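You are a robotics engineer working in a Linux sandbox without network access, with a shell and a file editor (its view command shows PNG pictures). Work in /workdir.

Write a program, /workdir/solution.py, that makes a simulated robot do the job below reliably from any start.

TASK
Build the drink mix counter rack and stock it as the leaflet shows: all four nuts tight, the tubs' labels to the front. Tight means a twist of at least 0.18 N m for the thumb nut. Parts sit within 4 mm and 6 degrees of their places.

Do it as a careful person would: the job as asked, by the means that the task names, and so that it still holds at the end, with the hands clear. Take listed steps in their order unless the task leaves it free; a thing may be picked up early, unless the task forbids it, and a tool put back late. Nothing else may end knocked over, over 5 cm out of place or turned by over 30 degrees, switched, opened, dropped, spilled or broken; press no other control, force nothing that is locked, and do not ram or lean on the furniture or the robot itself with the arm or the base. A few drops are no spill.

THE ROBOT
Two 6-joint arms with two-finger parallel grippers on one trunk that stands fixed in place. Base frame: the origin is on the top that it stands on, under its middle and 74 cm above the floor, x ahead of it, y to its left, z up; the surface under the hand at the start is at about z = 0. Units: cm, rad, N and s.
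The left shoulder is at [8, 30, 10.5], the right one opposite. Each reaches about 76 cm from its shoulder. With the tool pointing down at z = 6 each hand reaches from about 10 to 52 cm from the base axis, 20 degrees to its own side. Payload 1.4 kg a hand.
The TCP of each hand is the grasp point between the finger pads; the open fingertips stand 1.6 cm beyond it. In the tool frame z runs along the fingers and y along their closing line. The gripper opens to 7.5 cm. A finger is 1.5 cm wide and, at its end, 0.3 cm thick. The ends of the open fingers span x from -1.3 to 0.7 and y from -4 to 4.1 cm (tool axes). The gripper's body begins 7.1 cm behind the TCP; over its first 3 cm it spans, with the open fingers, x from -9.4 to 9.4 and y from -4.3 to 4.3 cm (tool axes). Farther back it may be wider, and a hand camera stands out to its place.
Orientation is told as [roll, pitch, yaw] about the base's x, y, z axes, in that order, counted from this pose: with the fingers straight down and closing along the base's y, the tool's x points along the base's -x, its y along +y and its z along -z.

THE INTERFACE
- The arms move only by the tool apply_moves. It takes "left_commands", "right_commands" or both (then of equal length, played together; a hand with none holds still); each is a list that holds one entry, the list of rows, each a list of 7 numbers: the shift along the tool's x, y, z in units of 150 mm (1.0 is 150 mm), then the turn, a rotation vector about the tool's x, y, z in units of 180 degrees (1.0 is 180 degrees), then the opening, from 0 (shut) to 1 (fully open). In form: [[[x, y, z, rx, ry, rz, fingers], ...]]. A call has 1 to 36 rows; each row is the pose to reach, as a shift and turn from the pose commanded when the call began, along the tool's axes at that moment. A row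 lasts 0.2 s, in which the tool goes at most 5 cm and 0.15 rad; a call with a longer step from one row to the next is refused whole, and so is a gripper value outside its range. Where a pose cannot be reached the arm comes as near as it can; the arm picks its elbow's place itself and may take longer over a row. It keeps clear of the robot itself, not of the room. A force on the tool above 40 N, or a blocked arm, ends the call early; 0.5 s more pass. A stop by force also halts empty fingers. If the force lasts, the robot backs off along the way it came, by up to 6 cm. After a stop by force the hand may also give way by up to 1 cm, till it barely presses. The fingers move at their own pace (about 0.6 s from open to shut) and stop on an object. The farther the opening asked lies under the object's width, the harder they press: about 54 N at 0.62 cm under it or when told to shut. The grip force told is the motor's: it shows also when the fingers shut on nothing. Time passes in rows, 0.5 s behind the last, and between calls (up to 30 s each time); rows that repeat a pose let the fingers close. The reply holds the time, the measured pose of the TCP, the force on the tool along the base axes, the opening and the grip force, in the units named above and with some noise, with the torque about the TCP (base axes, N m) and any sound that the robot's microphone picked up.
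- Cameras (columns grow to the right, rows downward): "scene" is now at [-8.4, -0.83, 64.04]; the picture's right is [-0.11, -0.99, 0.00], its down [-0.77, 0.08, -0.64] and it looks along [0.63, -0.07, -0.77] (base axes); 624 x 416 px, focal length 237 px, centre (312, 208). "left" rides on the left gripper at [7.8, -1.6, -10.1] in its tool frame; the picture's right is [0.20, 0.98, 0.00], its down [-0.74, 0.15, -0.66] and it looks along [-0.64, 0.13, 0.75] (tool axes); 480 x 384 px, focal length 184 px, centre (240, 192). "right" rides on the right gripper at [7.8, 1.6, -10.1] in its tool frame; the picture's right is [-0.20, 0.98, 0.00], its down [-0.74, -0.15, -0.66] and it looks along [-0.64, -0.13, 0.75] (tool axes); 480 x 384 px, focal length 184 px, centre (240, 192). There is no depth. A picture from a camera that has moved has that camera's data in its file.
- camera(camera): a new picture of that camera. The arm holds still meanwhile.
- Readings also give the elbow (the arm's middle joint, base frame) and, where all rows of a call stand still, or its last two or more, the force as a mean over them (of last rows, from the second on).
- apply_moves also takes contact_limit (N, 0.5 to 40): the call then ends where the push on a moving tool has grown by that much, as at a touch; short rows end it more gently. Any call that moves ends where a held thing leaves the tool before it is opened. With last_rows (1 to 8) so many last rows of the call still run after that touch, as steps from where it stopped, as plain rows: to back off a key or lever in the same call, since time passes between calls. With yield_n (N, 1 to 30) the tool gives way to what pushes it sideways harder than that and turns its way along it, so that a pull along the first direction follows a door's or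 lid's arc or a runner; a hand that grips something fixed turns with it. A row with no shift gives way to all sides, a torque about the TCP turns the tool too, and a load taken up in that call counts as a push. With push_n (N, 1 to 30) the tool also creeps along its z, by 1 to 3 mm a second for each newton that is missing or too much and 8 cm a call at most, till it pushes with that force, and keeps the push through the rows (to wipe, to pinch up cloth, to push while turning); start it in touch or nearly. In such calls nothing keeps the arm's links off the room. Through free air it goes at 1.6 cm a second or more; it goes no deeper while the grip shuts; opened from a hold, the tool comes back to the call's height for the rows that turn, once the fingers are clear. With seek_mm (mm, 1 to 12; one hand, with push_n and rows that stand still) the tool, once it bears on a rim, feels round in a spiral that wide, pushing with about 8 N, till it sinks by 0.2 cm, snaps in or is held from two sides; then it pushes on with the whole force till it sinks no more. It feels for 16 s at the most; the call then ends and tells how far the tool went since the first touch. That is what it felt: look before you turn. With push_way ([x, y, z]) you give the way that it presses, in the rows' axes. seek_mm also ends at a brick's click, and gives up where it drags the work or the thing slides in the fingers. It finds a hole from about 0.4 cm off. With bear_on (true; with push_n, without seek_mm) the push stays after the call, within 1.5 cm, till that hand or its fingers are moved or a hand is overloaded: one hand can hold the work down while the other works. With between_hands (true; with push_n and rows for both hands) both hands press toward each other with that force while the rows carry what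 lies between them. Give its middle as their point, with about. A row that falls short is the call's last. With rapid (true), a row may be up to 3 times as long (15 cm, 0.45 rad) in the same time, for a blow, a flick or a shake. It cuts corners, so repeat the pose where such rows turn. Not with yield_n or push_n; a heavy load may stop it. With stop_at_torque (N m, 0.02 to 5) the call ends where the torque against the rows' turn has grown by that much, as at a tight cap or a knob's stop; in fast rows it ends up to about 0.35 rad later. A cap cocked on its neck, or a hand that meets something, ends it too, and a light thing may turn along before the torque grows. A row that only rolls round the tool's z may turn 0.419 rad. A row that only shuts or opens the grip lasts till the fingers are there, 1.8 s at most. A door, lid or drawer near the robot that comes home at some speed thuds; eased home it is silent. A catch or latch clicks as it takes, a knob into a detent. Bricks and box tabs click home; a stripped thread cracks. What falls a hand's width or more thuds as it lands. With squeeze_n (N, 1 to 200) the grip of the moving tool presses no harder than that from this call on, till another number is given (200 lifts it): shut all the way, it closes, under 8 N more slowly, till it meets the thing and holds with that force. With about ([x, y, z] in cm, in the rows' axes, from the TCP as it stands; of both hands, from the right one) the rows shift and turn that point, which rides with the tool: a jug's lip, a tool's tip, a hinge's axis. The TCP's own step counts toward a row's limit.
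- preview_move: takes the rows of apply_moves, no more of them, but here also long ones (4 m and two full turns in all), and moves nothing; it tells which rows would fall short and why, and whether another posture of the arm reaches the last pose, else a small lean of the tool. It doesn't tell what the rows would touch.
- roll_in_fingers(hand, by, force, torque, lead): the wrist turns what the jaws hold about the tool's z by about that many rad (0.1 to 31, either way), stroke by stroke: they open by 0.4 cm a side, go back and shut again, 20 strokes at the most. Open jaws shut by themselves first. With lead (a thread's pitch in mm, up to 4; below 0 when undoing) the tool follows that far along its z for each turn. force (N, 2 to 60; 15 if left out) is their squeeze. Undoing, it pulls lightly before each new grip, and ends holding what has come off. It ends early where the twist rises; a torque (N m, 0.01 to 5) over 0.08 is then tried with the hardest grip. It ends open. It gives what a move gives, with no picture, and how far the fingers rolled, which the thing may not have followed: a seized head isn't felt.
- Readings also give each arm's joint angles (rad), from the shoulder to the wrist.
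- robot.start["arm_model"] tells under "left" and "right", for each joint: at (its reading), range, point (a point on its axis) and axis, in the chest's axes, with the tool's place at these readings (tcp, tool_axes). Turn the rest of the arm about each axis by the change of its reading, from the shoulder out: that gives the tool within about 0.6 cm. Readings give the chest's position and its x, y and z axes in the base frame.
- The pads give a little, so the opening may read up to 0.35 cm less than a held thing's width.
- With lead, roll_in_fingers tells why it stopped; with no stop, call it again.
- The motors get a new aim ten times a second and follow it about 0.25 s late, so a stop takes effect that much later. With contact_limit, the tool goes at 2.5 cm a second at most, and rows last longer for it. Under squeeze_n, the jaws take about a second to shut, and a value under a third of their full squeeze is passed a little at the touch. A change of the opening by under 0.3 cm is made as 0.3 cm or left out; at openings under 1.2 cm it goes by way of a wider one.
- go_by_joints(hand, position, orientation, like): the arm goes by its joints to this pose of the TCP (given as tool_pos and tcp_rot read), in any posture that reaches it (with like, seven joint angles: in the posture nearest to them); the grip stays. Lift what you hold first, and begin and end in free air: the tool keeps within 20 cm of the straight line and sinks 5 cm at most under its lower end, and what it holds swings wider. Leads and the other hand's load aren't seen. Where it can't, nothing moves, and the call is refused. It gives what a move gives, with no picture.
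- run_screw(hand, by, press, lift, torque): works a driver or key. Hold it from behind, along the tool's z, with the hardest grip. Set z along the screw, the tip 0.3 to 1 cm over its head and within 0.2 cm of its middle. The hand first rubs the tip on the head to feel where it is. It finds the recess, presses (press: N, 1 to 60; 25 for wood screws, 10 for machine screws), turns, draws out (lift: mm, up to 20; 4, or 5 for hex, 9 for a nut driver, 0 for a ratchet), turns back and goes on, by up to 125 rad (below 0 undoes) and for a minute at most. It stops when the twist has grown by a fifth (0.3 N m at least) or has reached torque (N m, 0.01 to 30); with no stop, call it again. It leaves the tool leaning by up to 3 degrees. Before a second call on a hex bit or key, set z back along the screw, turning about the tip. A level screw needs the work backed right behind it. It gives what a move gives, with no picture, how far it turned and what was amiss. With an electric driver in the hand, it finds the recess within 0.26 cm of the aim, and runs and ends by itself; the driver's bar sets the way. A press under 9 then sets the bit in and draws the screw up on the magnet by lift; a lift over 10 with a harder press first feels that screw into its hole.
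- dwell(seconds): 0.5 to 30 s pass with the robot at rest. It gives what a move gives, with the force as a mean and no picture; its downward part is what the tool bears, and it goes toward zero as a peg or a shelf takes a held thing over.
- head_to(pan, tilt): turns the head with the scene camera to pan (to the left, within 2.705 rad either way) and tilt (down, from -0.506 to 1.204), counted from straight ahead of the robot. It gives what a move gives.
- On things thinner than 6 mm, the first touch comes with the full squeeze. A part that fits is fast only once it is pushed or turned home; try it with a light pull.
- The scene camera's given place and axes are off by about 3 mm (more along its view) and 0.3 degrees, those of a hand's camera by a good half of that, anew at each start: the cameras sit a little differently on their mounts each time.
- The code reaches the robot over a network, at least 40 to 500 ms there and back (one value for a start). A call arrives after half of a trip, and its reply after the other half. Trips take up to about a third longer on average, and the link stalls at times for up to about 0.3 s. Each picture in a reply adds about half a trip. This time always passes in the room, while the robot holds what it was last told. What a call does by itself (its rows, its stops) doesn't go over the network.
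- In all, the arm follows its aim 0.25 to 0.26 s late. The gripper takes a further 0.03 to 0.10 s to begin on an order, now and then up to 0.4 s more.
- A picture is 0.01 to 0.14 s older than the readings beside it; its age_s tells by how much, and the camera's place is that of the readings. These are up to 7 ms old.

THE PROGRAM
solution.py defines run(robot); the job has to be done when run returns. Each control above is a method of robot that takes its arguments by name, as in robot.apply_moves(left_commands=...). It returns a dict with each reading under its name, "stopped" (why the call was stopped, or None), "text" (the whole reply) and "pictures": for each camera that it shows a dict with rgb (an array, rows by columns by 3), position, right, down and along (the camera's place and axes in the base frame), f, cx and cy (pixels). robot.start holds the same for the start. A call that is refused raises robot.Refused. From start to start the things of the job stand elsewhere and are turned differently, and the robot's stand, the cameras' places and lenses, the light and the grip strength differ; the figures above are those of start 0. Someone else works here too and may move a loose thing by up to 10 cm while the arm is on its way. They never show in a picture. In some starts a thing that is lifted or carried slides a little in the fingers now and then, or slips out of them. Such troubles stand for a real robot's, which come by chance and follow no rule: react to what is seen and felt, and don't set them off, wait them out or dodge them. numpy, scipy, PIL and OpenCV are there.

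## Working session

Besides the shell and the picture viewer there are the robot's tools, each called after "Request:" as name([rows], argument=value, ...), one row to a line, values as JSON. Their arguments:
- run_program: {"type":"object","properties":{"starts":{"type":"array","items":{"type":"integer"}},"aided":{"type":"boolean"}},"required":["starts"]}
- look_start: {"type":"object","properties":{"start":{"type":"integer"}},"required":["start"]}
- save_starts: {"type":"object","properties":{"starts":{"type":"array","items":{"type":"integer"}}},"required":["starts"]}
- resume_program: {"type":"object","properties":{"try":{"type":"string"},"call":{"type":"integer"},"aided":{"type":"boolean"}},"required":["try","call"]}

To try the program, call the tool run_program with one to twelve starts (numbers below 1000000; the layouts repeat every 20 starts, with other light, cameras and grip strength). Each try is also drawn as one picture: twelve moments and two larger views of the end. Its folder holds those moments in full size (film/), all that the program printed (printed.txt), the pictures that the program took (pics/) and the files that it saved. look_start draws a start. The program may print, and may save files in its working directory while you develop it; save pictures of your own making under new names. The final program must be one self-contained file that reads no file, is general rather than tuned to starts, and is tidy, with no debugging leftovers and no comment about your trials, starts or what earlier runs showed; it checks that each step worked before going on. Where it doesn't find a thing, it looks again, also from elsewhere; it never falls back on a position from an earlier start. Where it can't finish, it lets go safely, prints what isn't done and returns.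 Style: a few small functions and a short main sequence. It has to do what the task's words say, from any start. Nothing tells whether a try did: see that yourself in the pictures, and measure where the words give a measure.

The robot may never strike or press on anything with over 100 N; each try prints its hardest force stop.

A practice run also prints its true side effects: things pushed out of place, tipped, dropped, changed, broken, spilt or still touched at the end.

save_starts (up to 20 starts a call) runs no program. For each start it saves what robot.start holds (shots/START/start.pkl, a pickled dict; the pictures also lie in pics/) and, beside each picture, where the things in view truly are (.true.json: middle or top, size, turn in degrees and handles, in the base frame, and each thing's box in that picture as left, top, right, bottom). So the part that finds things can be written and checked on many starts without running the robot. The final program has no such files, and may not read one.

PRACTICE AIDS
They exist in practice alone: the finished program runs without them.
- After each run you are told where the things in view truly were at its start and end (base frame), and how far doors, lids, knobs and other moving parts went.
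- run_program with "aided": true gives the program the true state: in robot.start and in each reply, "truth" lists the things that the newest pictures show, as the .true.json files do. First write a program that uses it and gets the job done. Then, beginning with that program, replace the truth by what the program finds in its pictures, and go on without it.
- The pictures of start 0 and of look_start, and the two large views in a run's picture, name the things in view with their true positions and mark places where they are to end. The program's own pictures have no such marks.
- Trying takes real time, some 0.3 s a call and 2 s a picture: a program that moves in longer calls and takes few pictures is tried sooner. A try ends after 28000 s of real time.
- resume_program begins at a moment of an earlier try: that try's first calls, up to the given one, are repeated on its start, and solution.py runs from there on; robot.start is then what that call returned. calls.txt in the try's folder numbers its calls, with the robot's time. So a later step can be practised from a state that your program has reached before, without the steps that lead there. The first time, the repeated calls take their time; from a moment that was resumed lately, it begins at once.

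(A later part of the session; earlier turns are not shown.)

```bash
cd /workdir && cat src/c_arm.py
```

```text
# ---------------------------------------------------------------- the arms

JOINTS = [0, 1, 3, 4, 5, 6]
FRICTION = np.array([0.2, 0.45, 0.35, 0.25, 0.3, 0.25]) * DEG
FULL_GAP, TIP, LIMBS = 7.5, 1.6, 14
OUT_OF_REACH = "out of reach"
FINGER_HULL = np.array([(x, y, TIP + 0.05) for x in (-0.6, 0.6) for y in (0, 0.3)]
                       + [(x, y, z) for x, z in ((0.8, -6), (0.8, -7), (-8, -6), (-8, -7)) for y in (0, 2.2)])
BODY_HULL = np.array([(x, y, z) for x in (-10.3, 0.9) for y in (-5.8, 5.8) for z in (-6.3, -10)] + [(2, 0, -12.5)])
# A finger is a blade that widens toward the tool's -x. Rows of balls: z, their centres' ends in x, count, radius.
FINGER_BALLS = np.array([(x, 0.7 * r - 0.05, z, r) for z, ends, count, r in (
    (1.27, (-0.3, 0.3), 2, 0.33), (0.45, (-1, 0.3), 3, 0.42), (-0.6, (-1.8, 0.2), 3, 0.55), (-1.8, (-2.7, 0), 3, 0.7),
    (-3.3, (-4, -0.2), 3, 0.95), (-5.1, (-6.2, -0.5), 4, 1.2), (-6.6, (-9.2, -0.6), 5, 1.3))
    for x in np.linspace(*ends, count)])
BODY_BALLS = np.array([(x, y, -8.6, 1.7) for x in (-8.6, -6, -3.4, -0.8) for y in (-2.7, 0, 2.7)]
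                      + [(-4.4, 0, z, 3.1) for z in (-11, -14, -17)] + [(-8.7, 0, -10.8, 1.8)]
                      + [(x, 0, -11.7, 1.3) for x in (0, 2, 4, 6)])


class Arm:
    """An arm's kinematics, its calibration and its moves.

    The calibration is: the twists of its foot and of its camera's mount, and for each joint an offset, sag by
    gravity's torque, play taken up by gravity, play taken up by the last motion, and a passing remainder.
    """
    FOOT, MOUNT, TERMS, PASSING = slice(0, 6), slice(6, 12), slice(12, 42), slice(36, 42)
    REMAINDER = np.array([0.06, 0.04, 0.04, 0.08, 0.08, 0.1]) * DEG

    def __init__(self, robot, belief, side):
        self.robot, self.belief, self.side, self.sign = robot, belief, side, 1 if side == "left" else -1
        start = robot.start
        model, chest = start["arm_model"][side], pose(np.array(start["chest axes"]).T, start["chest position"])
        self.home, self.limits = np.array(model["at"])[JOINTS], np.array(model["range"])[JOINTS]
        self.pivots = carry(chest, model["point"])[JOINTS]
        self.axes = np.array(model["axis"])[JOINTS] @ chest[:3, :3].T
        self.axes /= norm(self.axes, axis=1)[:, None]
        self.screws = np.zeros((6, 4, 4))
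        for screw, axis, pivot in zip(self.screws, self.axes, self.pivots):
            screw[:3, :3], screw[:3, 3] = cross_matrix(axis), np.cross(pivot, axis)
        self.tool = chest @ pose(Rotation.from_matrix(np.array(model["tool_axes"]).T).as_matrix(), model["tcp"])
        self.lens = Lens(start["pictures"][side])
        self.mount = inv(self.read_pose(start)) @ given_pose(start["pictures"][side])
        self.mean = np.zeros(42)
        self.slots = belief.join(self, np.r_[
            spread((1.2, 0.8, 0.5), (0.6, 0.8, 0.3)), spread(0.18, 0.2), np.array([1, 1, 1.2, 2.5, 2, 4]) * DEG,
            np.array([0, 0.1, 0.15, 0.8, 1, 0]) * DEG, np.array([0, 0, 0, 0.15, 0.15, 0]) * DEG,
            np.array([0.1, 0.02, 0.02, 0.03, 0.04, 0.06]) * DEG, self.REMAINDER])
        self.q, self.lead, self.drift, self.friction = self.home, np.zeros(6), np.zeros(6), FRICTION
        self.opening, self.held = FULL_GAP, None
        self.read(start)

    # kinematics

    def links(self, Q):
        """For each row of joint angles, how each link has moved from home."""
        angle = (np.atleast_2d(Q) - self.home)[..., None, None]
        moves = np.eye(4) + np.sin(angle) * self.screws + (1 - np.cos(angle)) * (self.screws @ self.screws)
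        for k in range(1, 6):
            moves[:, k] = moves[:, k - 1] @ moves[:, k]
        return moves

    def nominal(self, Q):
        return self.links(Q)[:, 5] @ self.tool

    def joint_lines(self, moves):
        turned = moves[..., :3, :3]
        return ((turned @ self.pivots[..., None])[..., 0] + moves[..., :3, 3], (turned @ self.axes[..., None])[..., 0])

    def error_terms(self, Q, drift=0.0):
        """What the joints' five kinds of error are proportional to."""
        moves = self.links(Q)
        points, axes = self.joint_lines(moves)
        masses = np.stack([(points[:, 1] + points[:, 2]) / 2, (points[:, 2] + points[:, 3]) / 2, points[:, 3],
                           points[:, 4], (moves[:, 5] @ self.tool @ [0, 0, -10, 1])[:, :3]], 1)
        borne = np.triu(np.ones((6, 5)), -1) * [1.3, 1.0, 0.4, 0.4, 0.7]
        levers = borne @ masses - borne.sum(1)[:, None] * points
        torque = (np.cross(levers, [0, 0, -0.098]) * axes).sum(2)
        ones = np.ones_like(torque)
        return np.stack([ones, torque, np.tanh(torque / 0.1), ones * drift, ones], 1)

    def joint_errors(self, Q, drift=0.0):
        return (self.error_terms(Q, drift) * self.mean[self.TERMS].reshape(5, 6)).sum(1)

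    def foot(self):
        at = shift(*self.pivots[0])
        return at @ from_twist(self.mean[self.FOOT]) @ inv(at)

    def true_links(self, Q, drift=0.0):
        return self.foot() @ self.links(Q + self.joint_errors(Q, drift))

    def poses(self, Q, drift=0.0):
        return self.true_links(np.atleast_2d(Q), drift)[:, 5] @ self.tool

    def pose(self):
        return self.poses(self.q, self.drift)[0]

    def jacobian(self):
        J = np.zeros((6, 42))
        points, axes = self.joint_lines(self.true_links(self.q, self.drift))
        by_joint = np.r_[np.cross(points[0], axes[0]).T, axes[0].T]
        J[:, self.FOOT] = adjoint(self.foot() @ shift(*self.pivots[0]))
        J[:, self.TERMS] = np.tile(by_joint, 5) * self.error_terms(self.q, self.drift).ravel()
        whole = np.zeros((6, len(self.belief.cov)))
        whole[:, self.slots] = J
        return whole

    def true_mount(self):
        return self.mount @ from_twist(self.mean[self.MOUNT])

    def camera_pose(self):
        return self.pose() @ self.true_mount()

    def camera_jacobian(self):
        J = self.jacobian()
        J[:, self.slots[self.MOUNT]] = adjoint(self.camera_pose())
        return J

    def nudge(self, change):
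        self.mean = self.mean + change

    def solve_nominal(self, targets, seed=None):
        """Joint angles for the nominal arm, and whether they reach the targets."""
        if seed is None:
            wrist = targets[:, :2, 3] - 17 * targets[:, :2, 2] - self.pivots[0, :2]
            bearing = np.arctan2(wrist[:, 1], wrist[:, 0])
            Q = np.tile([0, 0.3, 1.5, 1.0, np.pi / 2, 0], (len(targets), 1))
            Q[:, 0] = bearing * self.axes[0, 2]
            Q[:, 5] = wrap(np.arctan2(-targets[:, 0, 1], targets[:, 1, 1]) - bearing) * self.sign
        else:
            Q = np.tile(seed, (len(targets), 1))
        for _ in range(18):
            moves = self.links(Q)
            T, (points, axes) = moves[:, 5] @ self.tool, self.joint_lines(moves)
            miss = np.c_[targets[:, :3, 3] - T[:, :3, 3],
                         15 * Rotation.from_matrix(targets[:, :3, :3] @ T[:, :3, :3].transpose(0, 2, 1)).as_rotvec()]
            if abs(miss).max() < 1e-4:
                break
            J = np.concatenate([np.cross(axes, T[:, None, :3, 3] - points), 15 * axes], 2)
            step = np.linalg.solve(J @ J.transpose(0, 2, 1) + 0.05 * np.eye(6), J @ miss[..., None])[..., 0]
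            Q = Q + step / np.maximum(1, abs(step).max(1, keepdims=True) / 0.5)
        return wrap(Q), abs(miss).max(1) < 0.02

    def solve(self, targets, seed=None):
        """Motor angles for true tool poses, and each one's room to the joints' ends (below 0: out of reach)."""
        Q, reached = self.solve_nominal(inv(self.foot()) @ np.reshape(targets, (-1, 4, 4)), seed)
        Q = Q - self.joint_errors(Q - self.joint_errors(Q))
        return Q, np.where(reached, self.room(Q), -1)

    def room(self, Q):
        """How far the joints are from their ends, and from postures that are stretched or lean back too far."""
        Q = np.atleast_2d(Q)
        low, high = self.limits.T + [[0, 0, 0.5, 0, 0.42, 0], [0, 0, 0, 0, -0.42, 0]]
        wrist = self.joint_lines(self.links(Q * [0, 1, 1, 1, 1, 1]))[0][:, 3, 0] - self.pivots[0, 0]
        return np.minimum(np.minimum(Q - low, high - Q).min(1), wrist / 20)

    def bearing(self, place):
        return np.arctan2(place[1] - self.pivots[0, 1], place[0] - self.pivots[0, 0])

    def lifted(self, T, up, tip):
        """The tool pose raised by `up` and tipped away from the shoulder, which gives the wrist more room."""
        bearing = turn(z=self.bearing(T[:3, 3]))
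        return shift(*T[:3, 3] + [0, 0, up]) @ bearing @ turn(y=-tip) @ inv(bearing) @ pose(T[:3, :3])

    def raised(self, q):
        """Some motor angles that lift the hand from these."""
        T = self.poses(q)[0]
        Q, room = self.solve([self.lifted(T, up, tip * up) for up in (3, 6, 10, 15) for tip in (0, 0.02, 0.045)], q)
        return Q[room > 0]

    def parked(self):
        return self.ahead(self.sign * 97 * DEG, 42, 29, 55 * DEG)

    def is_parked(self):
        return self.miss(self.parked()) < 8

    def ahead(self, bearing, reach, height, pitch):
        """A pose in the arm's own plane."""
        place = self.pivots[0, :2] + reach * np.array([np.cos(bearing), np.sin(bearing)])
        return pointing((*place, height), bearing, pitch)

    def balls(self, Q, gap):
        """Balls (x, y, z, radius) that stand for the arm, for each row of angles. The fingers' come last."""
        moves = self.true_links(np.atleast_2d(Q))
        points, axes = self.joint_lines(moves)
        shoulder, elbow, wrist, motor = points[:, 1], points[:, 2], points[:, 3], points[:, 4]
        forearm = elbow + moves[:, 2, :3, :3] @ self.forearm_offset()
        limbs = [(shoulder + t * (elbow - shoulder), 4.2) for t in (0, 0.25, 0.5, 0.75)] + [(elbow, 5.5)]
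        limbs += [(forearm + t * (wrist - forearm), 4.0) for t in (0, 0.2, 0.4, 0.6, 0.8, 1)]
        out = axes[:, 4] * self.sign
        limbs += [(motor + 0.5 * out, 3.3), (motor + 2.8 * out, 3.8), ((motor + wrist) / 2 + 1.7 * out, 2.7)]
        fingers = FINGER_BALLS + [0, gap / 2, 0, 0]
        hand = np.r_[BODY_BALLS, [(*carry(self.mount, (0, 0, -1.2)), 1.9)], fingers, fingers * [1, -1, 1, 1]]
        T = moves[:, 5] @ self.tool
        centres = np.concatenate([np.stack([p for p, _ in limbs], 1),
                                  hand[:, :3] @ T[:, :3, :3].transpose(0, 2, 1) + T[:, None, :3, 3]], 1)
        radii = np.r_[[r for _, r in limbs], hand[:, 3]]
        return np.concatenate([centres, np.broadcast_to(radii[:, None], (len(T), len(radii), 1))], 2)

    def forearm_offset(self):
        """The forearm begins 6 cm beside the elbow's axis."""
        along = self.pivots[3] - self.pivots[2]
        return carry(turn(*self.axes[2] * -76 * DEG), 6 * along / norm(along))

    def hulls(self, gap):
        """The gripper as its own camera sees it."""
        finger = FINGER_HULL + [0, gap / 2, 0]
        return [carry(inv(self.true_mount()), hull) for hull in (finger, finger * [1, -1, 1], BODY_HULL)]

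    def view(self, picture):
        self.note_pose(given_pose(picture) @ inv(self.mount), self.q)
        return View(picture, self, self.hulls(self.gap))

    # readings

    def read_pose(self, reply):
        axes = Rotation.from_euler("xyz", reply[self.side + "_tcp_rot"]).as_matrix()
        return pose(axes, reply[self.side + "_tool_pos"]) @ DOWN

    def read(self, reply):
        self.reply, self.gap = reply, reply[self.side + "_finger_gap"]
        self.note_pose(self.read_pose(reply), np.array(reply[self.side + "_joint angles"])[JOINTS])

    def note_pose(self, T, seed):
        q = self.solve_nominal(T[None], seed)[0][0]
        went, self.q = q - self.q, q
        self.lead = self.lead - went
        self.drift = np.clip(self.drift + went / (0.1 * DEG), -1, 1)
        keep = np.exp(-0.02 - abs(went).max() / 0.1)
        self.mean = np.r_[self.mean[:36], self.mean[self.PASSING] * keep]
        self.belief.loosen(self.slots[self.PASSING], self.REMAINDER * np.sqrt(1 - keep ** 2), keep)

    # moves

    def rows(self, aims):
        origin = inv(self.nominal(self.q + self.lead)[0])
        return [[*map(float, to_twist(origin @ T) / ([15] * 3 + [np.pi] * 3)), self.opening / FULL_GAP]
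                for T in self.nominal(aims)]

    def send(self, aims, **options):
        return move({self: aims}, **options)

    def follow(self, path, free=True, **options):
        """Goes through the motor angles of the path, a row each, leading each joint by its friction."""
        aims, start, last, lead = [], self.q, self.q, self.lead
        for q in path:
            going = abs(q - last) > 0.025 * DEG
            lead = np.where(going, np.sign(q - last) * self.friction, lead)
            last = np.where(going, q, last)
            aims.append(last + lead)
        for rows in np.array_split(np.array(aims), (len(aims) + 29) // 30):
            stopped = self.send(rows, **options)
            if stopped:
                return stopped
        if free:
            behind = np.clip(np.sign(lead) * (last - self.q), -0.5 * DEG, 0.5 * DEG) * (abs(last - start) > DEG)
            self.lead, self.friction = lead, np.clip(self.friction + 0.08 * behind, 0.1 * DEG, 1.0 * DEG)
        return None

    def travel(self, corners, speed):
        """Goes along straight lines in joint space at `speed` cm a row, gently stopping at each corner."""
        path = []
        for start, end in zip([self.q, *corners], corners):
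            T = self.nominal(np.linspace(start, end, 30))
            turns = (Rotation.from_matrix(T[:-1, :3, :3]).inv() * Rotation.from_matrix(T[1:, :3, :3])).magnitude()
            effort = np.r_[0, np.cumsum(np.maximum(norm(np.diff(T[:, :3, 3], axis=0), axis=1) / speed, turns / 0.115))]
            count = int(effort[-1]) + 3
            pace = np.minimum(1, np.minimum(np.arange(1, count + 1), np.arange(count, 0, -1)) / 2.5)
            parts = np.interp(np.cumsum(pace) / pace.sum() * effort[-1], effort, np.linspace(0, 1, 30))
            path += [*(start + np.outer(parts, end - start)), end]
        return self.follow(path)

    def along(self, poses):
        """Motor angles for a chain of true poses that begins near the present one."""
        Q, room = self.solve(np.r_[[self.pose()], poses], None if len(poses) > 12 else self.q)
        if room[-1] < -0.03:
            raise Trouble(f"the {self.side} hand cannot reach that far")
        return Q[1:] + (self.q - Q[0])

    def line(self, target, step=1.0, turn_step=0.1):
        """Motor angles along the straight way to a true pose."""
        here = self.pose()
        way = to_twist(inv(here) @ target)
        count = int(max(norm(way[:3]) / step, norm(way[3:]) / turn_step)) + 1
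        return self.along([between(here, target, k / count) for k in range(1, count + 1)])

    def slide(self, target, step=1.0, **options):
        stopped = self.follow(self.line(target, step), **options)
        if stopped:
            raise Trouble(f"the {self.side} hand was stopped: {stopped}")

    def advance(self, target):
        """Goes slowly toward a pose that may be blocked. The soft joints keep the push gentle."""
        self.slide(target, 0.4, free=False)

    def miss(self, target, lever=8.0):
        way = to_twist(inv(self.pose()) @ target)
        return np.hypot(norm(way[:3]), lever * norm(way[3:]))

    def settle(self, target, within=0.06, lever=8.0):
        """Corrects the pose till it is that near to the target, or three times."""
        for _ in range(3):
            if self.miss(target, lever) > within:
                self.slide(target)

    def grip(self, gap, force=200):
        self.opening = min(gap, FULL_GAP)
        self.send([self.q + self.lead], squeeze_n=force)


def move(aims, **options):
    """One call in which each arm gets a row for each of its sets of angles. Returns why it was stopped, or None."""
    jump = max(abs(rows[0] - arm.q - arm.lead).max() for arm, rows in aims.items())
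    aims = {arm: np.r_[np.linspace(arm.q + arm.lead, rows[0], int(jump / 0.03) + 2)[1:-1][:36 - len(rows)], rows]
            if jump > 0.05 else np.array(rows) for arm, rows in aims.items()}
    robot, short = next(iter(aims)).robot, False
    reply = robot.apply_moves(**{arm.side + "_commands": [arm.rows(rows)] for arm, rows in aims.items()}, **options)
    for arm, rows in aims.items():
        arm.lead = rows[-1] - arm.q
        arm.read(reply)
        if reply["stopped"] or "push_n" in options or OUT_OF_REACH in reply["text"]:
            short |= abs(arm.lead).max() > 3 * DEG
            arm.lead = np.zeros(6)
    return reply["stopped"] or (OUT_OF_REACH if short and OUT_OF_REACH in reply["text"] else None)
```

```bash
cd /workdir && cat src/d_world.py src/e_find.py
```

```text
# ---------------------------------------------------------------- the scene

ON_TABLE = spread((0.5, 0.5, 0.03), (0.1, 0.1, 2))
TUMBLED = spread(0.6, 9)
SLIDING = spread((0.6, 0.05, 1.0), (1.2, 7, 1.2))
JOINT_LEVERS = np.array([35, 35, 25, 18, 18, 8])
TRUNK = 4.0
POLE = Shape(rounds=[(0.5, 0, 4.8, 0, 2.5), (0, 0, 3.5, 0, 65)])
ARM_PLATE = Shape([[(-3.7, 3.7), (-10.2, 10.2), (0, 0.6)]], rounds=[(0, 0, 8, 0, 9)])
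LEAFLET = Shape([[(0, 15), (-24, 26), (0, 35)]], spacing=20)
RIGHT_OF_US = Shape([[(12, 70), (-40, 0), (0, 7)], [(52, 70), (-40, 0), (0, 32)]], spacing=20)
LEFT_OF_US = Shape([[(-5, 60), (3, 40), (0, 13)], [(30, 60), (5, 40), (0, 32)]], spacing=20)


class World:
    """The robot, the parts that have been found, and what else stands in the way."""

    def __init__(self, robot):
        self.robot, self.belief = robot, Belief()
        self.head = Head(self.belief)
        self.arms = self.left, self.right = [Arm(robot, self.belief, side) for side in ("left", "right")]
        self.things, self.right_end, self.left_end, self.surveyed, self.troubles = [], -60, 58, False, 0
        self.fixtures = {"pole": (POLE, np.eye(4))} | {arm.side: (ARM_PLATE, shift(*arm.pivots[0, :2])) for arm in self.arms}

    def add(self, kind, local, sigma=ON_TABLE, parent=None, flavour=None):
        self.things.append(Thing(self.belief, kind, local, sigma, parent, flavour))
        return self.things[-1]

    def all(self, kind, flavour=None):
        return [t for t in self.things if t.kind == kind and flavour in (None, t.flavour)]

    def the(self, kind):
        return self.all(kind)[0]

    def at(self, kind, T):
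        """The part of this kind that is at about that pose's place, if any."""
        return next((t for t in self.all(kind) if not t.lost and norm(t.place() - T[:3, 3]) < 2), None)

    def loose(self, kind, flavour=None):
        return [t for t in self.all(kind, flavour) if not t.placed]

    def other(self, arm):
        return self.left if arm is self.right else self.right

    def solids(self, without=()):
        return [(t.shape, t.pose()) for t in self.things if t not in without and not t.lost]

    def view(self, owner):
        return owner.view(self.robot.camera(camera=owner.side)["pictures"][owner.side])

    def balls_in(self, view):
        return np.concatenate([arm.balls(arm.q, arm.gap)[0, :LIMBS - 4 if arm is view.owner else None]
                               for arm in self.arms])

    def sight(self, view):
        """A function that makes a thing's Sighting in this view."""
        balls = self.balls_in(view)
        return lambda thing: Sighting(view, thing, self.solids(), balls)

    def study(self, view, wanted=()):
        """Fits first the things that are well known, then each of the others, and those that have shifted."""
        sight, things = self.sight(view), [t for t in self.things if not t.lost]
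        sure = [t for t in things if t not in wanted and t.doubt() < 0.45] or things
        seen = fit(self.belief, sight, sure)
        for thing in [*wanted, *[t for t in things if t not in wanted]]:
            if thing not in sure:
                seen |= fit(self.belief, sight, [thing])
            if thing in seen and isinstance(thing.parent, Arm):
                seen |= self.second_guess(sight, seen[thing], SLIDING, 0.08)
            elif thing in seen and not seen[thing].fits and (thing in wanted or seen[thing].plain()):
                seen |= self.second_guess(sight, seen[thing], thing.play, 0.2)
        for thing, sighting in seen.items():
            thing.confirmed |= sighting.quality > 0.7 and sighting.plain()
            if thing.kind == "tub" and sighting.fits:
                read_label(self, view, thing)
        return seen

    def second_guess(self, sight, sighting, sigma, better):
        """Takes it that the part has shifted by about sigma, if it then fits the picture that much better."""
        thing, cov = sighting.thing, self.belief.cov.copy()
        if sighting.quality + better < 0.97:
            thing.loosen(sigma)
            again = fit(self.belief, sight, [thing], max(0.65, sighting.quality + better))
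            if again and again[thing].fits:
                return again
        self.belief.cov = cov
        return {}

    def load(self, arm):
        return [t for t in self.things if t.rides_on(arm) and not t.lost]

    def gaps(self, balls, without=(), cap=8.0):
        """For each row of balls, its least distance from the parts and fixtures, up to the cap."""
        solids, flat = [*self.solids(without), *self.fixtures.values()], balls.reshape(-1, 4)
        least = np.full(len(flat), cap)
        apart = cdist([carry(T, shape.centre) for shape, T in solids], flat[:, :3]) - flat[:, 3]
        for (shape, T), distances in zip(solids, apart):
            near = np.flatnonzero(distances < cap + shape.radius)
            if len(near):
                least[near] = np.minimum(least[near], shape.distance(carry(inv(T), flat[near, :3])) - flat[near, 3])
        return least.reshape(balls.shape[:2]).min(1)

    def clearance(self, arm, Q, gap=None, without=(), bare=False, cap=8.0):
        """For each row of angles, how near the arm comes to anything; if bare, without its load and the other arm."""
        load, other = self.load(arm), self.other(arm)
        whole = arm.balls(Q, arm.gap if gap is None else gap)
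        balls, T = whole[:, 3:], arm.poses(Q)
        as_read = balls[..., :2] + (arm.nominal(Q) - T)[:, None, :2, 3]
        least = np.minimum((np.hypot(*as_read.T) - balls.T[3]).min(0) - TRUNK,
                           ball_gaps(whole[:, LIMBS - 3::2], whole[:, :5]) - 2.6)
        if load and not bare:
            points = np.concatenate([carry(t.mean, t.shape.points) for t in load])
            points = np.pad(points @ T[:, :3, :3].transpose(0, 2, 1) + T[:, None, :3, 3], ((0, 0), (0, 0), (0, 1)))
            balls, least = np.concatenate([balls, points], 1), np.minimum(least, ball_gaps(points, whole[:, :7]))
        if not bare:
            others = other.balls(other.q, other.gap)
            others = np.concatenate([others[:, :LIMBS], others[:, LIMBS::2]], 1)
            least = np.minimum(least, ball_gaps(np.concatenate([balls[:, :LIMBS], balls[:, LIMBS::3]], 1), others) - 1.5)
        least = np.minimum(least, (balls[..., 2] - balls[..., 3]).min(1) + 0.1)
        return np.minimum(least, self.gaps(balls, [*without, *load], cap))

    def route(self, arm, goal, margin):
        """The corners of a way to these motor angles, round everything that is in the way."""
        def clearance(Q):
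            return np.minimum(self.clearance(arm, Q, cap=margin), 60 * arm.room(Q) + margin)

        def samples():
            scatter = RANDOM.normal((0, -0.1, 0, -0.05, 0, 0), (0.35, 0.35, 0.35, 0.4, 0.3, 0.6), (3000, 6))
            nodes = between_rows(arm.q, goal, RANDOM.random(3000)) + scatter * RANDOM.uniform(0.3, 1.5, (3000, 1))
            nodes = np.concatenate([arm.raised(arm.q), arm.raised(goal), nodes])
            T = arm.nominal(nodes)
            return nodes[(arm.room(nodes) > 0.02) & (T[:, 2, 3] < 48) & (T[:, 2, 2] < 0)]

        return WayFinder(arm.q, goal, JOINT_LEVERS, clearance, margin).find(samples)

    def go(self, arm, goals, margin=2.8):
        """Goes to the first of these sets of motor angles to which there is a way. Tells if there was one."""
        for _ in range(3):
            corners = next((way for goal in goals if (way := self.route(arm, goal, margin)) is not None), None)
            if corners is None:
                return False
            stopped = arm.travel(corners[1:], 3 if self.load(arm) else 3.8)
            if stopped != OUT_OF_REACH:
                break
        if stopped:
            raise Trouble(f"the {arm.side} arm was stopped on its way: {stopped}")
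        return True

    def park(self, arm):
        """Swings the arm aside; if the other one shuts it in, that one first."""
        if not arm.is_parked() and not self.go(arm, arm.solve(arm.parked())[0], 3):
            if not [self.go(each, each.solve(each.parked())[0], 2) for each in (self.other(arm), arm)][1]:
                raise Trouble(f"the {arm.side} arm finds no way aside")

    def work_with(self, arm):
        self.park(self.other(arm))
        return arm

    def fence(self, right, left):
        """Takes it that the neighbours' things begin at these values of y."""
        self.fixtures |= {"right of us": (RIGHT_OF_US, shift(y=right)), "left of us": (LEFT_OF_US, shift(y=left))}


def ball_gaps(some, others):
    """For each row, the least distance between two sets of balls."""
    a, b = np.float32(some[..., :3]), np.float32(others[..., :3]).transpose(0, 2, 1)
    squares = (a * a).sum(2, keepdims=True) + (b * b).sum(1, keepdims=True) - 2 * a @ b
    return ((np.sqrt(abs(squares)) - np.float32(others[:, None, :, 3])).min(2) - some[..., 3]).min(1)


def between_rows(start, end, parts):
    return start + np.outer(parts, end - start)


class WayFinder:
    """Grows a tree of straight ways from either end till the two meet, asking for less room the longer it takes."""
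    STEP, BATCH, ROUNDS = 1.5, 30, 36

    def __init__(self, start, goal, weights, clearance, margin):
        self.ends, self.weights, self.clearance, self.margin = np.array([start, goal]), weights, clearance, margin
        self.at_ends = np.minimum(clearance(self.ends), margin) - 0.1

    def lengths(self, some, others):
        return cdist(some * self.weights, others * self.weights) + 1e-6

    def safety(self, points):
        """1 where the margin is kept, or as much of it as a near end allows; less where it is not."""
        gaps = self.clearance(points)
        gained = (gaps[:, None] - self.at_ends) / (0.12 * self.lengths(points, self.ends))
        return np.minimum(1, np.maximum(gaps / self.margin, gained.max(1)))

    def safety_along(self, a, b):
        return self.safety(np.linspace(a, b, int(norm((b - a) * self.weights) / self.STEP) + 3)[1:])

    def grow(self, tree, targets, least, steps):
        """Lengthens the ways of the tree that end nearest to the targets, toward them. Returns the new ways."""
        stems = [tree[k] for k in self.lengths(targets, np.array([way[-1] for way in tree])).argmin(1)]
        points, going = np.array([way[-1] for way in stems]), np.arange(len(targets))
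        for _ in range(steps):
            rest = targets[going] - points[going]
            length = norm(rest * self.weights, axis=1) + 1e-9
            ahead = points[going] + rest * np.minimum(1, self.STEP / length)[:, None]
            safe = self.safety(ahead) >= least
            points[going[safe]] = ahead[safe]
            going = going[safe & (length > self.STEP)]
            if not len(going):
                break
        ways = [[*stem, point] if (point != stem[-1]).any() else stem for stem, point in zip(stems, points)]
        tree += ways
        return ways

    def shorten(self, way, least):
        """Leaves out corners where that makes the way shorter and no less safe."""
        way = np.array(way)
        costs = self.lengths(way, way) + 6
        for a, b in itertools.combinations(range(len(way)), 2):
            safety = self.safety_along(way[a], way[b])
            costs[a, b] = costs[b, a] = costs[a, b] + 15 * (1 - safety).sum() + 500 * (safety.min() < 0.9 * least)
        previous, kept = dijkstra(costs, indices=len(way) - 1, return_predecessors=True)[1], [0]
        while kept[-1] != len(way) - 1:
            kept.append(previous[kept[-1]])
        return way[kept]

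    def find(self, samples):
        """The corners of a way, or None. samples() gives the points that the trees grow toward."""
        if self.safety_along(*self.ends).min() == 1:
            return self.ends
        trees, samples = [[[end]] for end in self.ends], samples()
        for k, side in itertools.product(range(self.ROUNDS), (0, 1)):
            least = max(0.3, 1 - k / 24)
            targets = samples.take(range(k * self.BATCH, (k + 1) * self.BATCH), 0, mode="wrap")
            grown = self.grow(trees[side], targets, least, 14)
            met = self.grow(trees[1 - side], np.array([way[-1] for way in grown]), least, 200)
            ways = [a + b[-2::-1] for a, b in zip(grown, met) if np.allclose(a[-1], b[-1])]
            if ways:
                way = min(ways, key=lambda way: norm(np.diff(way, axis=0) * self.weights, axis=1).sum())
                return self.shorten(way[::1 - 2 * side], least)
        return None


# ---------------------------------------------------------------- finding the parts

def grid(*axes):
    return np.array(list(itertools.product(*axes)), float)


def ring(radius, z, count=8):
    return np.array([(radius * np.cos(a), radius * np.sin(a), z) for a in np.arange(count) * 2 * np.pi / count])


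# Ranges of log(red / green), log(blue / green) and log(green), each counted from the table's.
TINTS = {"grey": ((-0.2, -0.03), (0.07, 0.4), (-0.15, 0.9)), "dark": ((-0.3, 0), (0.05, 0.45), (-3, -0.1)),
         "white": ((-0.12, 0.03), (0.04, 0.3), (0.2, 1.2)), "teal": ((-2, -0.2), (-0.1, 0.4), (-1.5, 0.3)),
         "brass": ((0.02, 0.4), (-3, -0.35), (-1.3, 0.8)),
         "lemon": ((-0.12, 0.15), (-3, -0.35), (-0.6, 1)), "orange": ((0.16, 0.9), (-3, -0.35), (-1.2, 0.6))}
IN_HOLDER = [("frame", shift(5.2, 0, PLATE)), ("frame", shift(0, 0, PLATE)), ("sign", planar(-5.2, 0, np.pi / 2, PLATE))]
PLAY_IN_SLOT = {"frame": spread((0.1, 0.15, 0.03), (0.2, 1.2, 0.5)), "sign": spread((0.4, 0.1, 0.03), (2, 0.2, 0.4))}
ASKEW = {"frame": spread((0.3, 1.2, 0.5), (5, 4, 1.5)), "sign": spread((1.5, 0.3, 0.6), (6, 4, 1.5))}
# For each kind: a tint, points that show it, and their weight. Points of negative weight must not show it.
# A round part is taken to have its -y toward the camera.
PATCHES = {
    "base": [("grey", grid((-8, -4, 0, 4, 8), (-8, -4, 0, 4, 8.5), [PLATE]), 0.6),
             ("dark", grid((-SPAN, SPAN), range(-7, 9, 3), [1.8]), 0.4),
             ("grey", grid((-8, -4, 0, 4, 8), (-11.5, 12), [PLATE]), -0.3)],
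    "holder": [("teal", grid([-5.2], range(-11, 12, 2), (3.5, 7.5)), 0.5),
               ("dark", np.r_[grid((0, 5.2), [7.6], range(4, 20, 3)), grid((0, 5.2), range(-7, 8, 3), [3])], 0.5)],
    "shelf": [("white", grid(np.linspace(-11.7, 11.7, 9), (-1.7, 0, 1.7), [0.6]), 1),
              ("white", np.r_[grid((-10.5, 0, 10.5), (-4, 4), [0.4]), grid((-14, 14), (-2, 0, 2), [0.4])], -0.7)],
    **{flavour: [(flavour, grid((-1.3, 0, 1.3), [-1.9], (4.8, 5.3, 5.8)), 0.7), (flavour, ring(1.3, TUB_HEIGHT), 0.3),
                 (flavour, grid((-3.2, 3.2), (-1, 1), (4, 6)), -0.5)] for flavour in ("lemon", "orange")},
    "nut": [("brass", ring(0.8, 1.3), 1), ("brass", ring(2.4, 1), -0.8)],
    "frame": [("dark", np.r_[grid([0], range(-7, 9, 3), [0.9]), grid([0], [7.6], range(3, 19, 3)),
                             grid([0], [0.2], (3, 6, 9)), [(0, -7, 2.7), (0, -3, 2.7), (0, 4, 9.3)]], 1),
              ("dark", np.r_[grid([0], [4], (4, 6, 13, 17)), grid([0], (-4, 10.5), (7, 10))], -0.5)],
}
LOOSE = {"base": [None], "holder": [None], "shelf": [None] * 2, "tub": ["lemon", "orange"] * 3, "nut": [None] * 4}
FARTHEST = {"base": 50, "holder": 56, "shelf": 52, "tub": 66, "nut": 54, "frame": 60, "sign": 60}
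CONVINCING = {"base": 1.1, "holder": 1.25, "shelf": 1.05, "tub": 1.25, "nut": 1.6, "frame": 1.25}
TABLE = grid(np.arange(3, 66, 0.6), np.arange(-60, 58, 0.6), [0])


class Colours:
    """A view's colours, counted from those of the table, and where the arms hide it."""

    def __init__(self, world, view):
        self.view, self.to_camera = view, inv(view.owner.camera_pose())
        arms = np.uint8(~view.free)
        for ball in world.balls_in(view):
            centre = carry(self.to_camera, ball[:3])
            if centre[2] > ball[3]:
                cv2.circle(arms, np.int32(view.project(centre)), int(view.focal * ball[3] / centre[2]), 1, -1)
        self.free = arms == 0
        red, green, blue = np.log(view.smooth + 6).transpose(2, 0, 1)
        self.logs = np.dstack([red - green, blue - green, green])
        values, shown = self.at(self.logs, grid(range(0, 52), range(-40, 40), [0]))
        if shown.any():
            self.logs -= np.median(values[shown], axis=0)

    def at(self, image, points):
        """The image's values at these points of the room, and which of them show."""
        points = carry(self.to_camera, points)
        index = self.view.index(self.view.project(points))
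        return image[index], self.free[index] & (points[..., 2] > 3)

    def tint(self, name):
        low, high = np.array(TINTS[name]).T
        return cv2.GaussianBlur(np.float32(((self.logs > low) & (self.logs < high)).all(2)), (0, 0), 0.7)

    def outline_fits(self, shape, poses):
        """From 0 to 1: how well the shape's edges lie on the picture's at each of these poses."""
        poses, fits = self.to_camera @ poses, np.zeros(len(poses))
        eyes = -np.einsum("nij,ni->nj", poses[:, :3, :3], poses[:, :3, 3])
        sides = np.round(1.5 * eyes / norm(eyes, axis=1, keepdims=True)) @ (1, 5, 25)
        for group in (sides == side for side in np.unique(sides)):
            eye = eyes[group].mean(0)
            middles, halves = shape.edges(eye)
            some = RANDOM.permutation(np.flatnonzero(~shape.hides(eye, middles)))[:80]
            points, ends = (carry_each(poses[group], p[some]) for p in (middles, middles + halves))
            pixels, cap = self.view.project(points), self.view.focal * (0.5 if shape.round else 1) / norm(points, axis=2)
            fits[group] = 1 - self.view.mismatch(pixels, self.view.project(ends) - pixels, cap + 1)
        return fits

    def poses_to_try(self, thing, places, rest):
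        if thing.shape.round and abs(rest[2, 2]) > 0.99:
            x, y, _ = (self.view.owner.camera_pose()[:3, 3] - places).T
            yaws = np.arctan2(x, -y)
        else:
            if thing.kind != "nut":
                places = places[np.unique(np.round(places / 1.3), axis=0, return_index=True)[1]]
            yaws = np.arange(0, 180 if thing.kind in ("base", "shelf") else 360, 15 if thing.shape.round else 7.5) * DEG
            places, yaws = np.repeat(places, len(yaws), 0), np.tile(yaws, len(places))
        poses = planar_each(*places.T[:2], yaws) @ resting(thing.shape, rest)
        poses[:, 2, 3] += places[:, 2]
        return poses

    def likely_poses(self, thing, places, rest):
        """The poses at these places that suit the part best by colour and outline, with their colour's score."""
        poses, scores = self.poses_to_try(thing, places, rest), 0
        for name, points, weight in PATCHES[thing.flavour or thing.kind]:
            values, shown = self.at(self.tint(name), carry_each(poses, points))
            scores += weight * np.where(shown, values, 0.3).mean(1)
        best = np.argsort(-scores)[:min(8000, (scores > 0.3).sum())]
        poses, scores = poses[best], scores[best]
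        merits, marks = scores + 1.5 * self.outline_fits(thing.shape, poses), carry_each(poses, grid([0], [0], (0, 5)))
        for _ in range(10 if upright(rest) else 5):
            if merits.any():
                best = merits.argmax()
                yield poses[best], scores[best]
                merits[norm(marks - marks[best], axis=2).max(1) < 2.5] = 0

    def front_shows(self, base):
        """Above zero if the orange edge lies where the base's front is taken to be."""
        redness = []
        for side in (-1, 1):
            points = grid(range(-11, 12), side * np.arange(9.1, 10, 0.2), [0.7]).reshape(23, -1, 3)
            values, shown = self.at(self.logs[..., 0] - 0.3 * self.logs[..., 1], carry(base.pose(), points))
            redness.append(np.median(np.where(shown, values, 0.1).max(1)))
        return redness[0] - redness[1]


def free_places(world, thing, within, anyhow):
    """Where the part may lie: on the table, or if it may have fallen anyhow, on the other parts' floors too."""
    others = [t for t in world.things if not t.lost and not t.rides_on(thing)]
    floors = [carry(t.pose(), grid(*map(np.arange, t.shape.low[0, :2], t.shape.high[0, :2], (0.6, 0.6)),
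                                   t.shape.high[0, 2:])) for t in others if anyhow and t.kind in ("base", "holder", "shelf")]
    places = np.concatenate([TABLE, *floors])
    places = places[(norm(places[:, :2] - thing.place()[:2], axis=1) < within) & (places[:, 0] < FARTHEST[thing.kind])]
    places = places[(world.right_end - 6 < places[:, 1]) & (places[:, 1] < world.left_end + 6)]
    for other in others:
        places = places[other.shape.distance(carry(inv(other.pose()), places + [0, 0, 1])) > 0.9]
    return places


def search(world, view, thing, within=np.inf, needed=FITS, anyhow=False):
    """Looks for a loose part at most that far from its last place; anyhow: it may have fallen. Tells if it was found."""
    places, rests = free_places(world, thing, within, anyhow), RESTS[thing.kind][:None if anyhow else 1]
    colours, sight, belief = Colours(world, view), world.sight(view), world.belief
    group, yaw = [t for t in world.things if t.rides_on(thing)], yaw_of(thing.pose())
    before, results = (belief.means(), belief.cov.copy(), thing.parent, thing.missing), []
    for guess, score in [found for rest in rests if len(places) for found in colours.likely_poses(thing, places, rest)]:
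        if results and score < max(results)[0] - 1.1 - 2 * anyhow:
            continue
        if thing.kind == "base" and np.cos(yaw_of(guess) - yaw) < 0:
            guess = guess @ turn(z=np.pi)
        thing.put(None, guess, ON_TABLE * [2, 2, 1, 1, 1, 2.5] if upright(guess) else TUMBLED)
        thing.missing = False
        if not upright(guess):
            thing.rest_on(carry(guess, thing.shape.middles)[:, 2].min())
        seen = fit(belief, sight, group, needed).get(thing)
        merit = score + seen.quality + anyhow * seen.evidence() if seen and seen.fits and seen.count > 25 else 0
        alone = all(t is thing or t.lost or norm(t.place() - thing.place()) > 2 for t in world.all(thing.kind))
        if alone and merit > CONVINCING[thing.kind] + 0.2 * anyhow:
            results.append((merit + 0.05 * upright(guess), len(results), belief.means(), belief.cov))
        belief.set_means(before[0])
        belief.cov, thing.parent, thing.missing = before[1].copy(), *before[2:]
    if results:
        *_, means, belief.cov = max(results)
        belief.set_means(means)
        thing.parent, thing.missing, thing.placed, thing.confirmed, thing.clues = None, False, False, False, 0.0
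        thing.play = ON_TABLE if upright(thing.pose()) else TUMBLED
    return bool(results)


def survey(world, things, anyhow=False):
    """Searches for these parts with the scene camera, also turning the head. Returns those not found."""
    pan, tilt = world.robot.start["head pan, tilt"] + RANDOM.normal(size=2) * 0.1 * (world.troubles > 0)
    for more_pan, more_tilt in ((0, 0), (-0.4, -0.1), (0.4, 0)):
        world.robot.head_to(pan=pan + more_pan, tilt=min(tilt + more_tilt, 1.2))
        view = world.view(world.head)
        world.study(view)
        things = [thing for thing in things if not search(world, view, thing, anyhow=anyhow)]
        if not things:
            break
    return things


def expect_parts(world):
    """Enters the parts of the job, all still missing."""
    for kind, flavours in LOOSE.items():
        for flavour in flavours:
            world.add(kind, np.eye(4), flavour=flavour)
    for kind, local in IN_HOLDER:
        world.add(kind, local, PLAY_IN_SLOT[kind], world.the("holder")).missing = False


def find_bounds(world, colours):
    """Marks the leaflet that leans behind the tubs, and the neighbours' things on either side, as being in the way."""
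    places = np.array([t.place() for t in world.things if not t.lost])
    world.right_end, world.left_end = places[:, 1].min() - 7, max(41, places[:, 1].max() + 7)
    xs, middle = np.arange(44, 62, 0.5), world.the("base").place()[1] + 3
    paleness = colours.at(colours.logs[..., 1:].sum(2), grid(xs, middle + np.arange(-18, 19), [0]))[0].reshape(len(xs), -1)
    foot = xs[np.median(paleness[3:] - paleness[:-3], axis=1).argmax()]
    world.fixtures["leaflet"] = LEAFLET, shift(foot - 1, middle) @ turn(y=22 * DEG)
    world.fence(world.right_end, world.left_end)


# A tub's wall by bearing from the middle of its label and by height, and where that wall is printed white.
BEARING, HEIGHT = np.meshgrid(np.arange(360), np.arange(0.9, 4.2, 0.2))
WALL = np.dstack([2.02 * np.sin(BEARING * DEG), -2.02 * np.cos(BEARING * DEG), HEIGHT])
WHITE = (abs((BEARING + 179.5) % 360 - 180) < 52) | (abs(BEARING - 123.5) < 35.5) & (abs(HEIGHT - 2.53) < 1.33)


def read_label(world, view, tub):
    """Adds to the tub's clues how badly each of its turns explains the picture, and turns it to the best."""
    T, camera = tub.pose(), view.owner.camera_pose()
    points, outward = carry(T, WALL), (WALL * [0.5, 0.5, 0]) @ T[:3, :3].T
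    rays = camera[:3, 3] - points
    distance, pixels = norm(rays, axis=2), view.project(carry(inv(camera), points))
    facing = (rays * outward).sum(2) / distance
    shown = (facing > 0.2) & view.free[view.index(pixels)]
    if shown.sum() < 200 or distance.mean() > 40:
        return
    shown[shown] = ~hidden(camera[:3, 3], (points + 0.15 * outward)[shown], world.solids(), world.balls_in(view))
    rgb = cv2.remap(np.float32(view.rgb), np.float32(pixels), None, cv2.INTER_LINEAR) + 5
    white = np.clip((rgb[..., 2] / rgb[..., :2].max(2) - 0.35) / 0.5, 0, 1)
    against = shown * facing ** 2 * (20 / distance) ** 3 * (1 - 2 * white)
    tub.clues = tub.clues + np.fft.irfft(np.fft.rfft(against) * np.fft.rfft(WHITE).conj()).mean(0)
    best = int(gaussian_filter1d(tub.clues, 2, mode="wrap").argmin())
    tub.mean, tub.clues = tub.mean @ turn(z=best * DEG), np.roll(tub.clues - tub.clues[best], -best)


def label_doubt(tub):
    """By how many degrees the tub's turn may be off."""
    return abs(np.arange(-180, 180))[np.roll(tub.clues * np.ones(360), 180) < 0.6].max()
```

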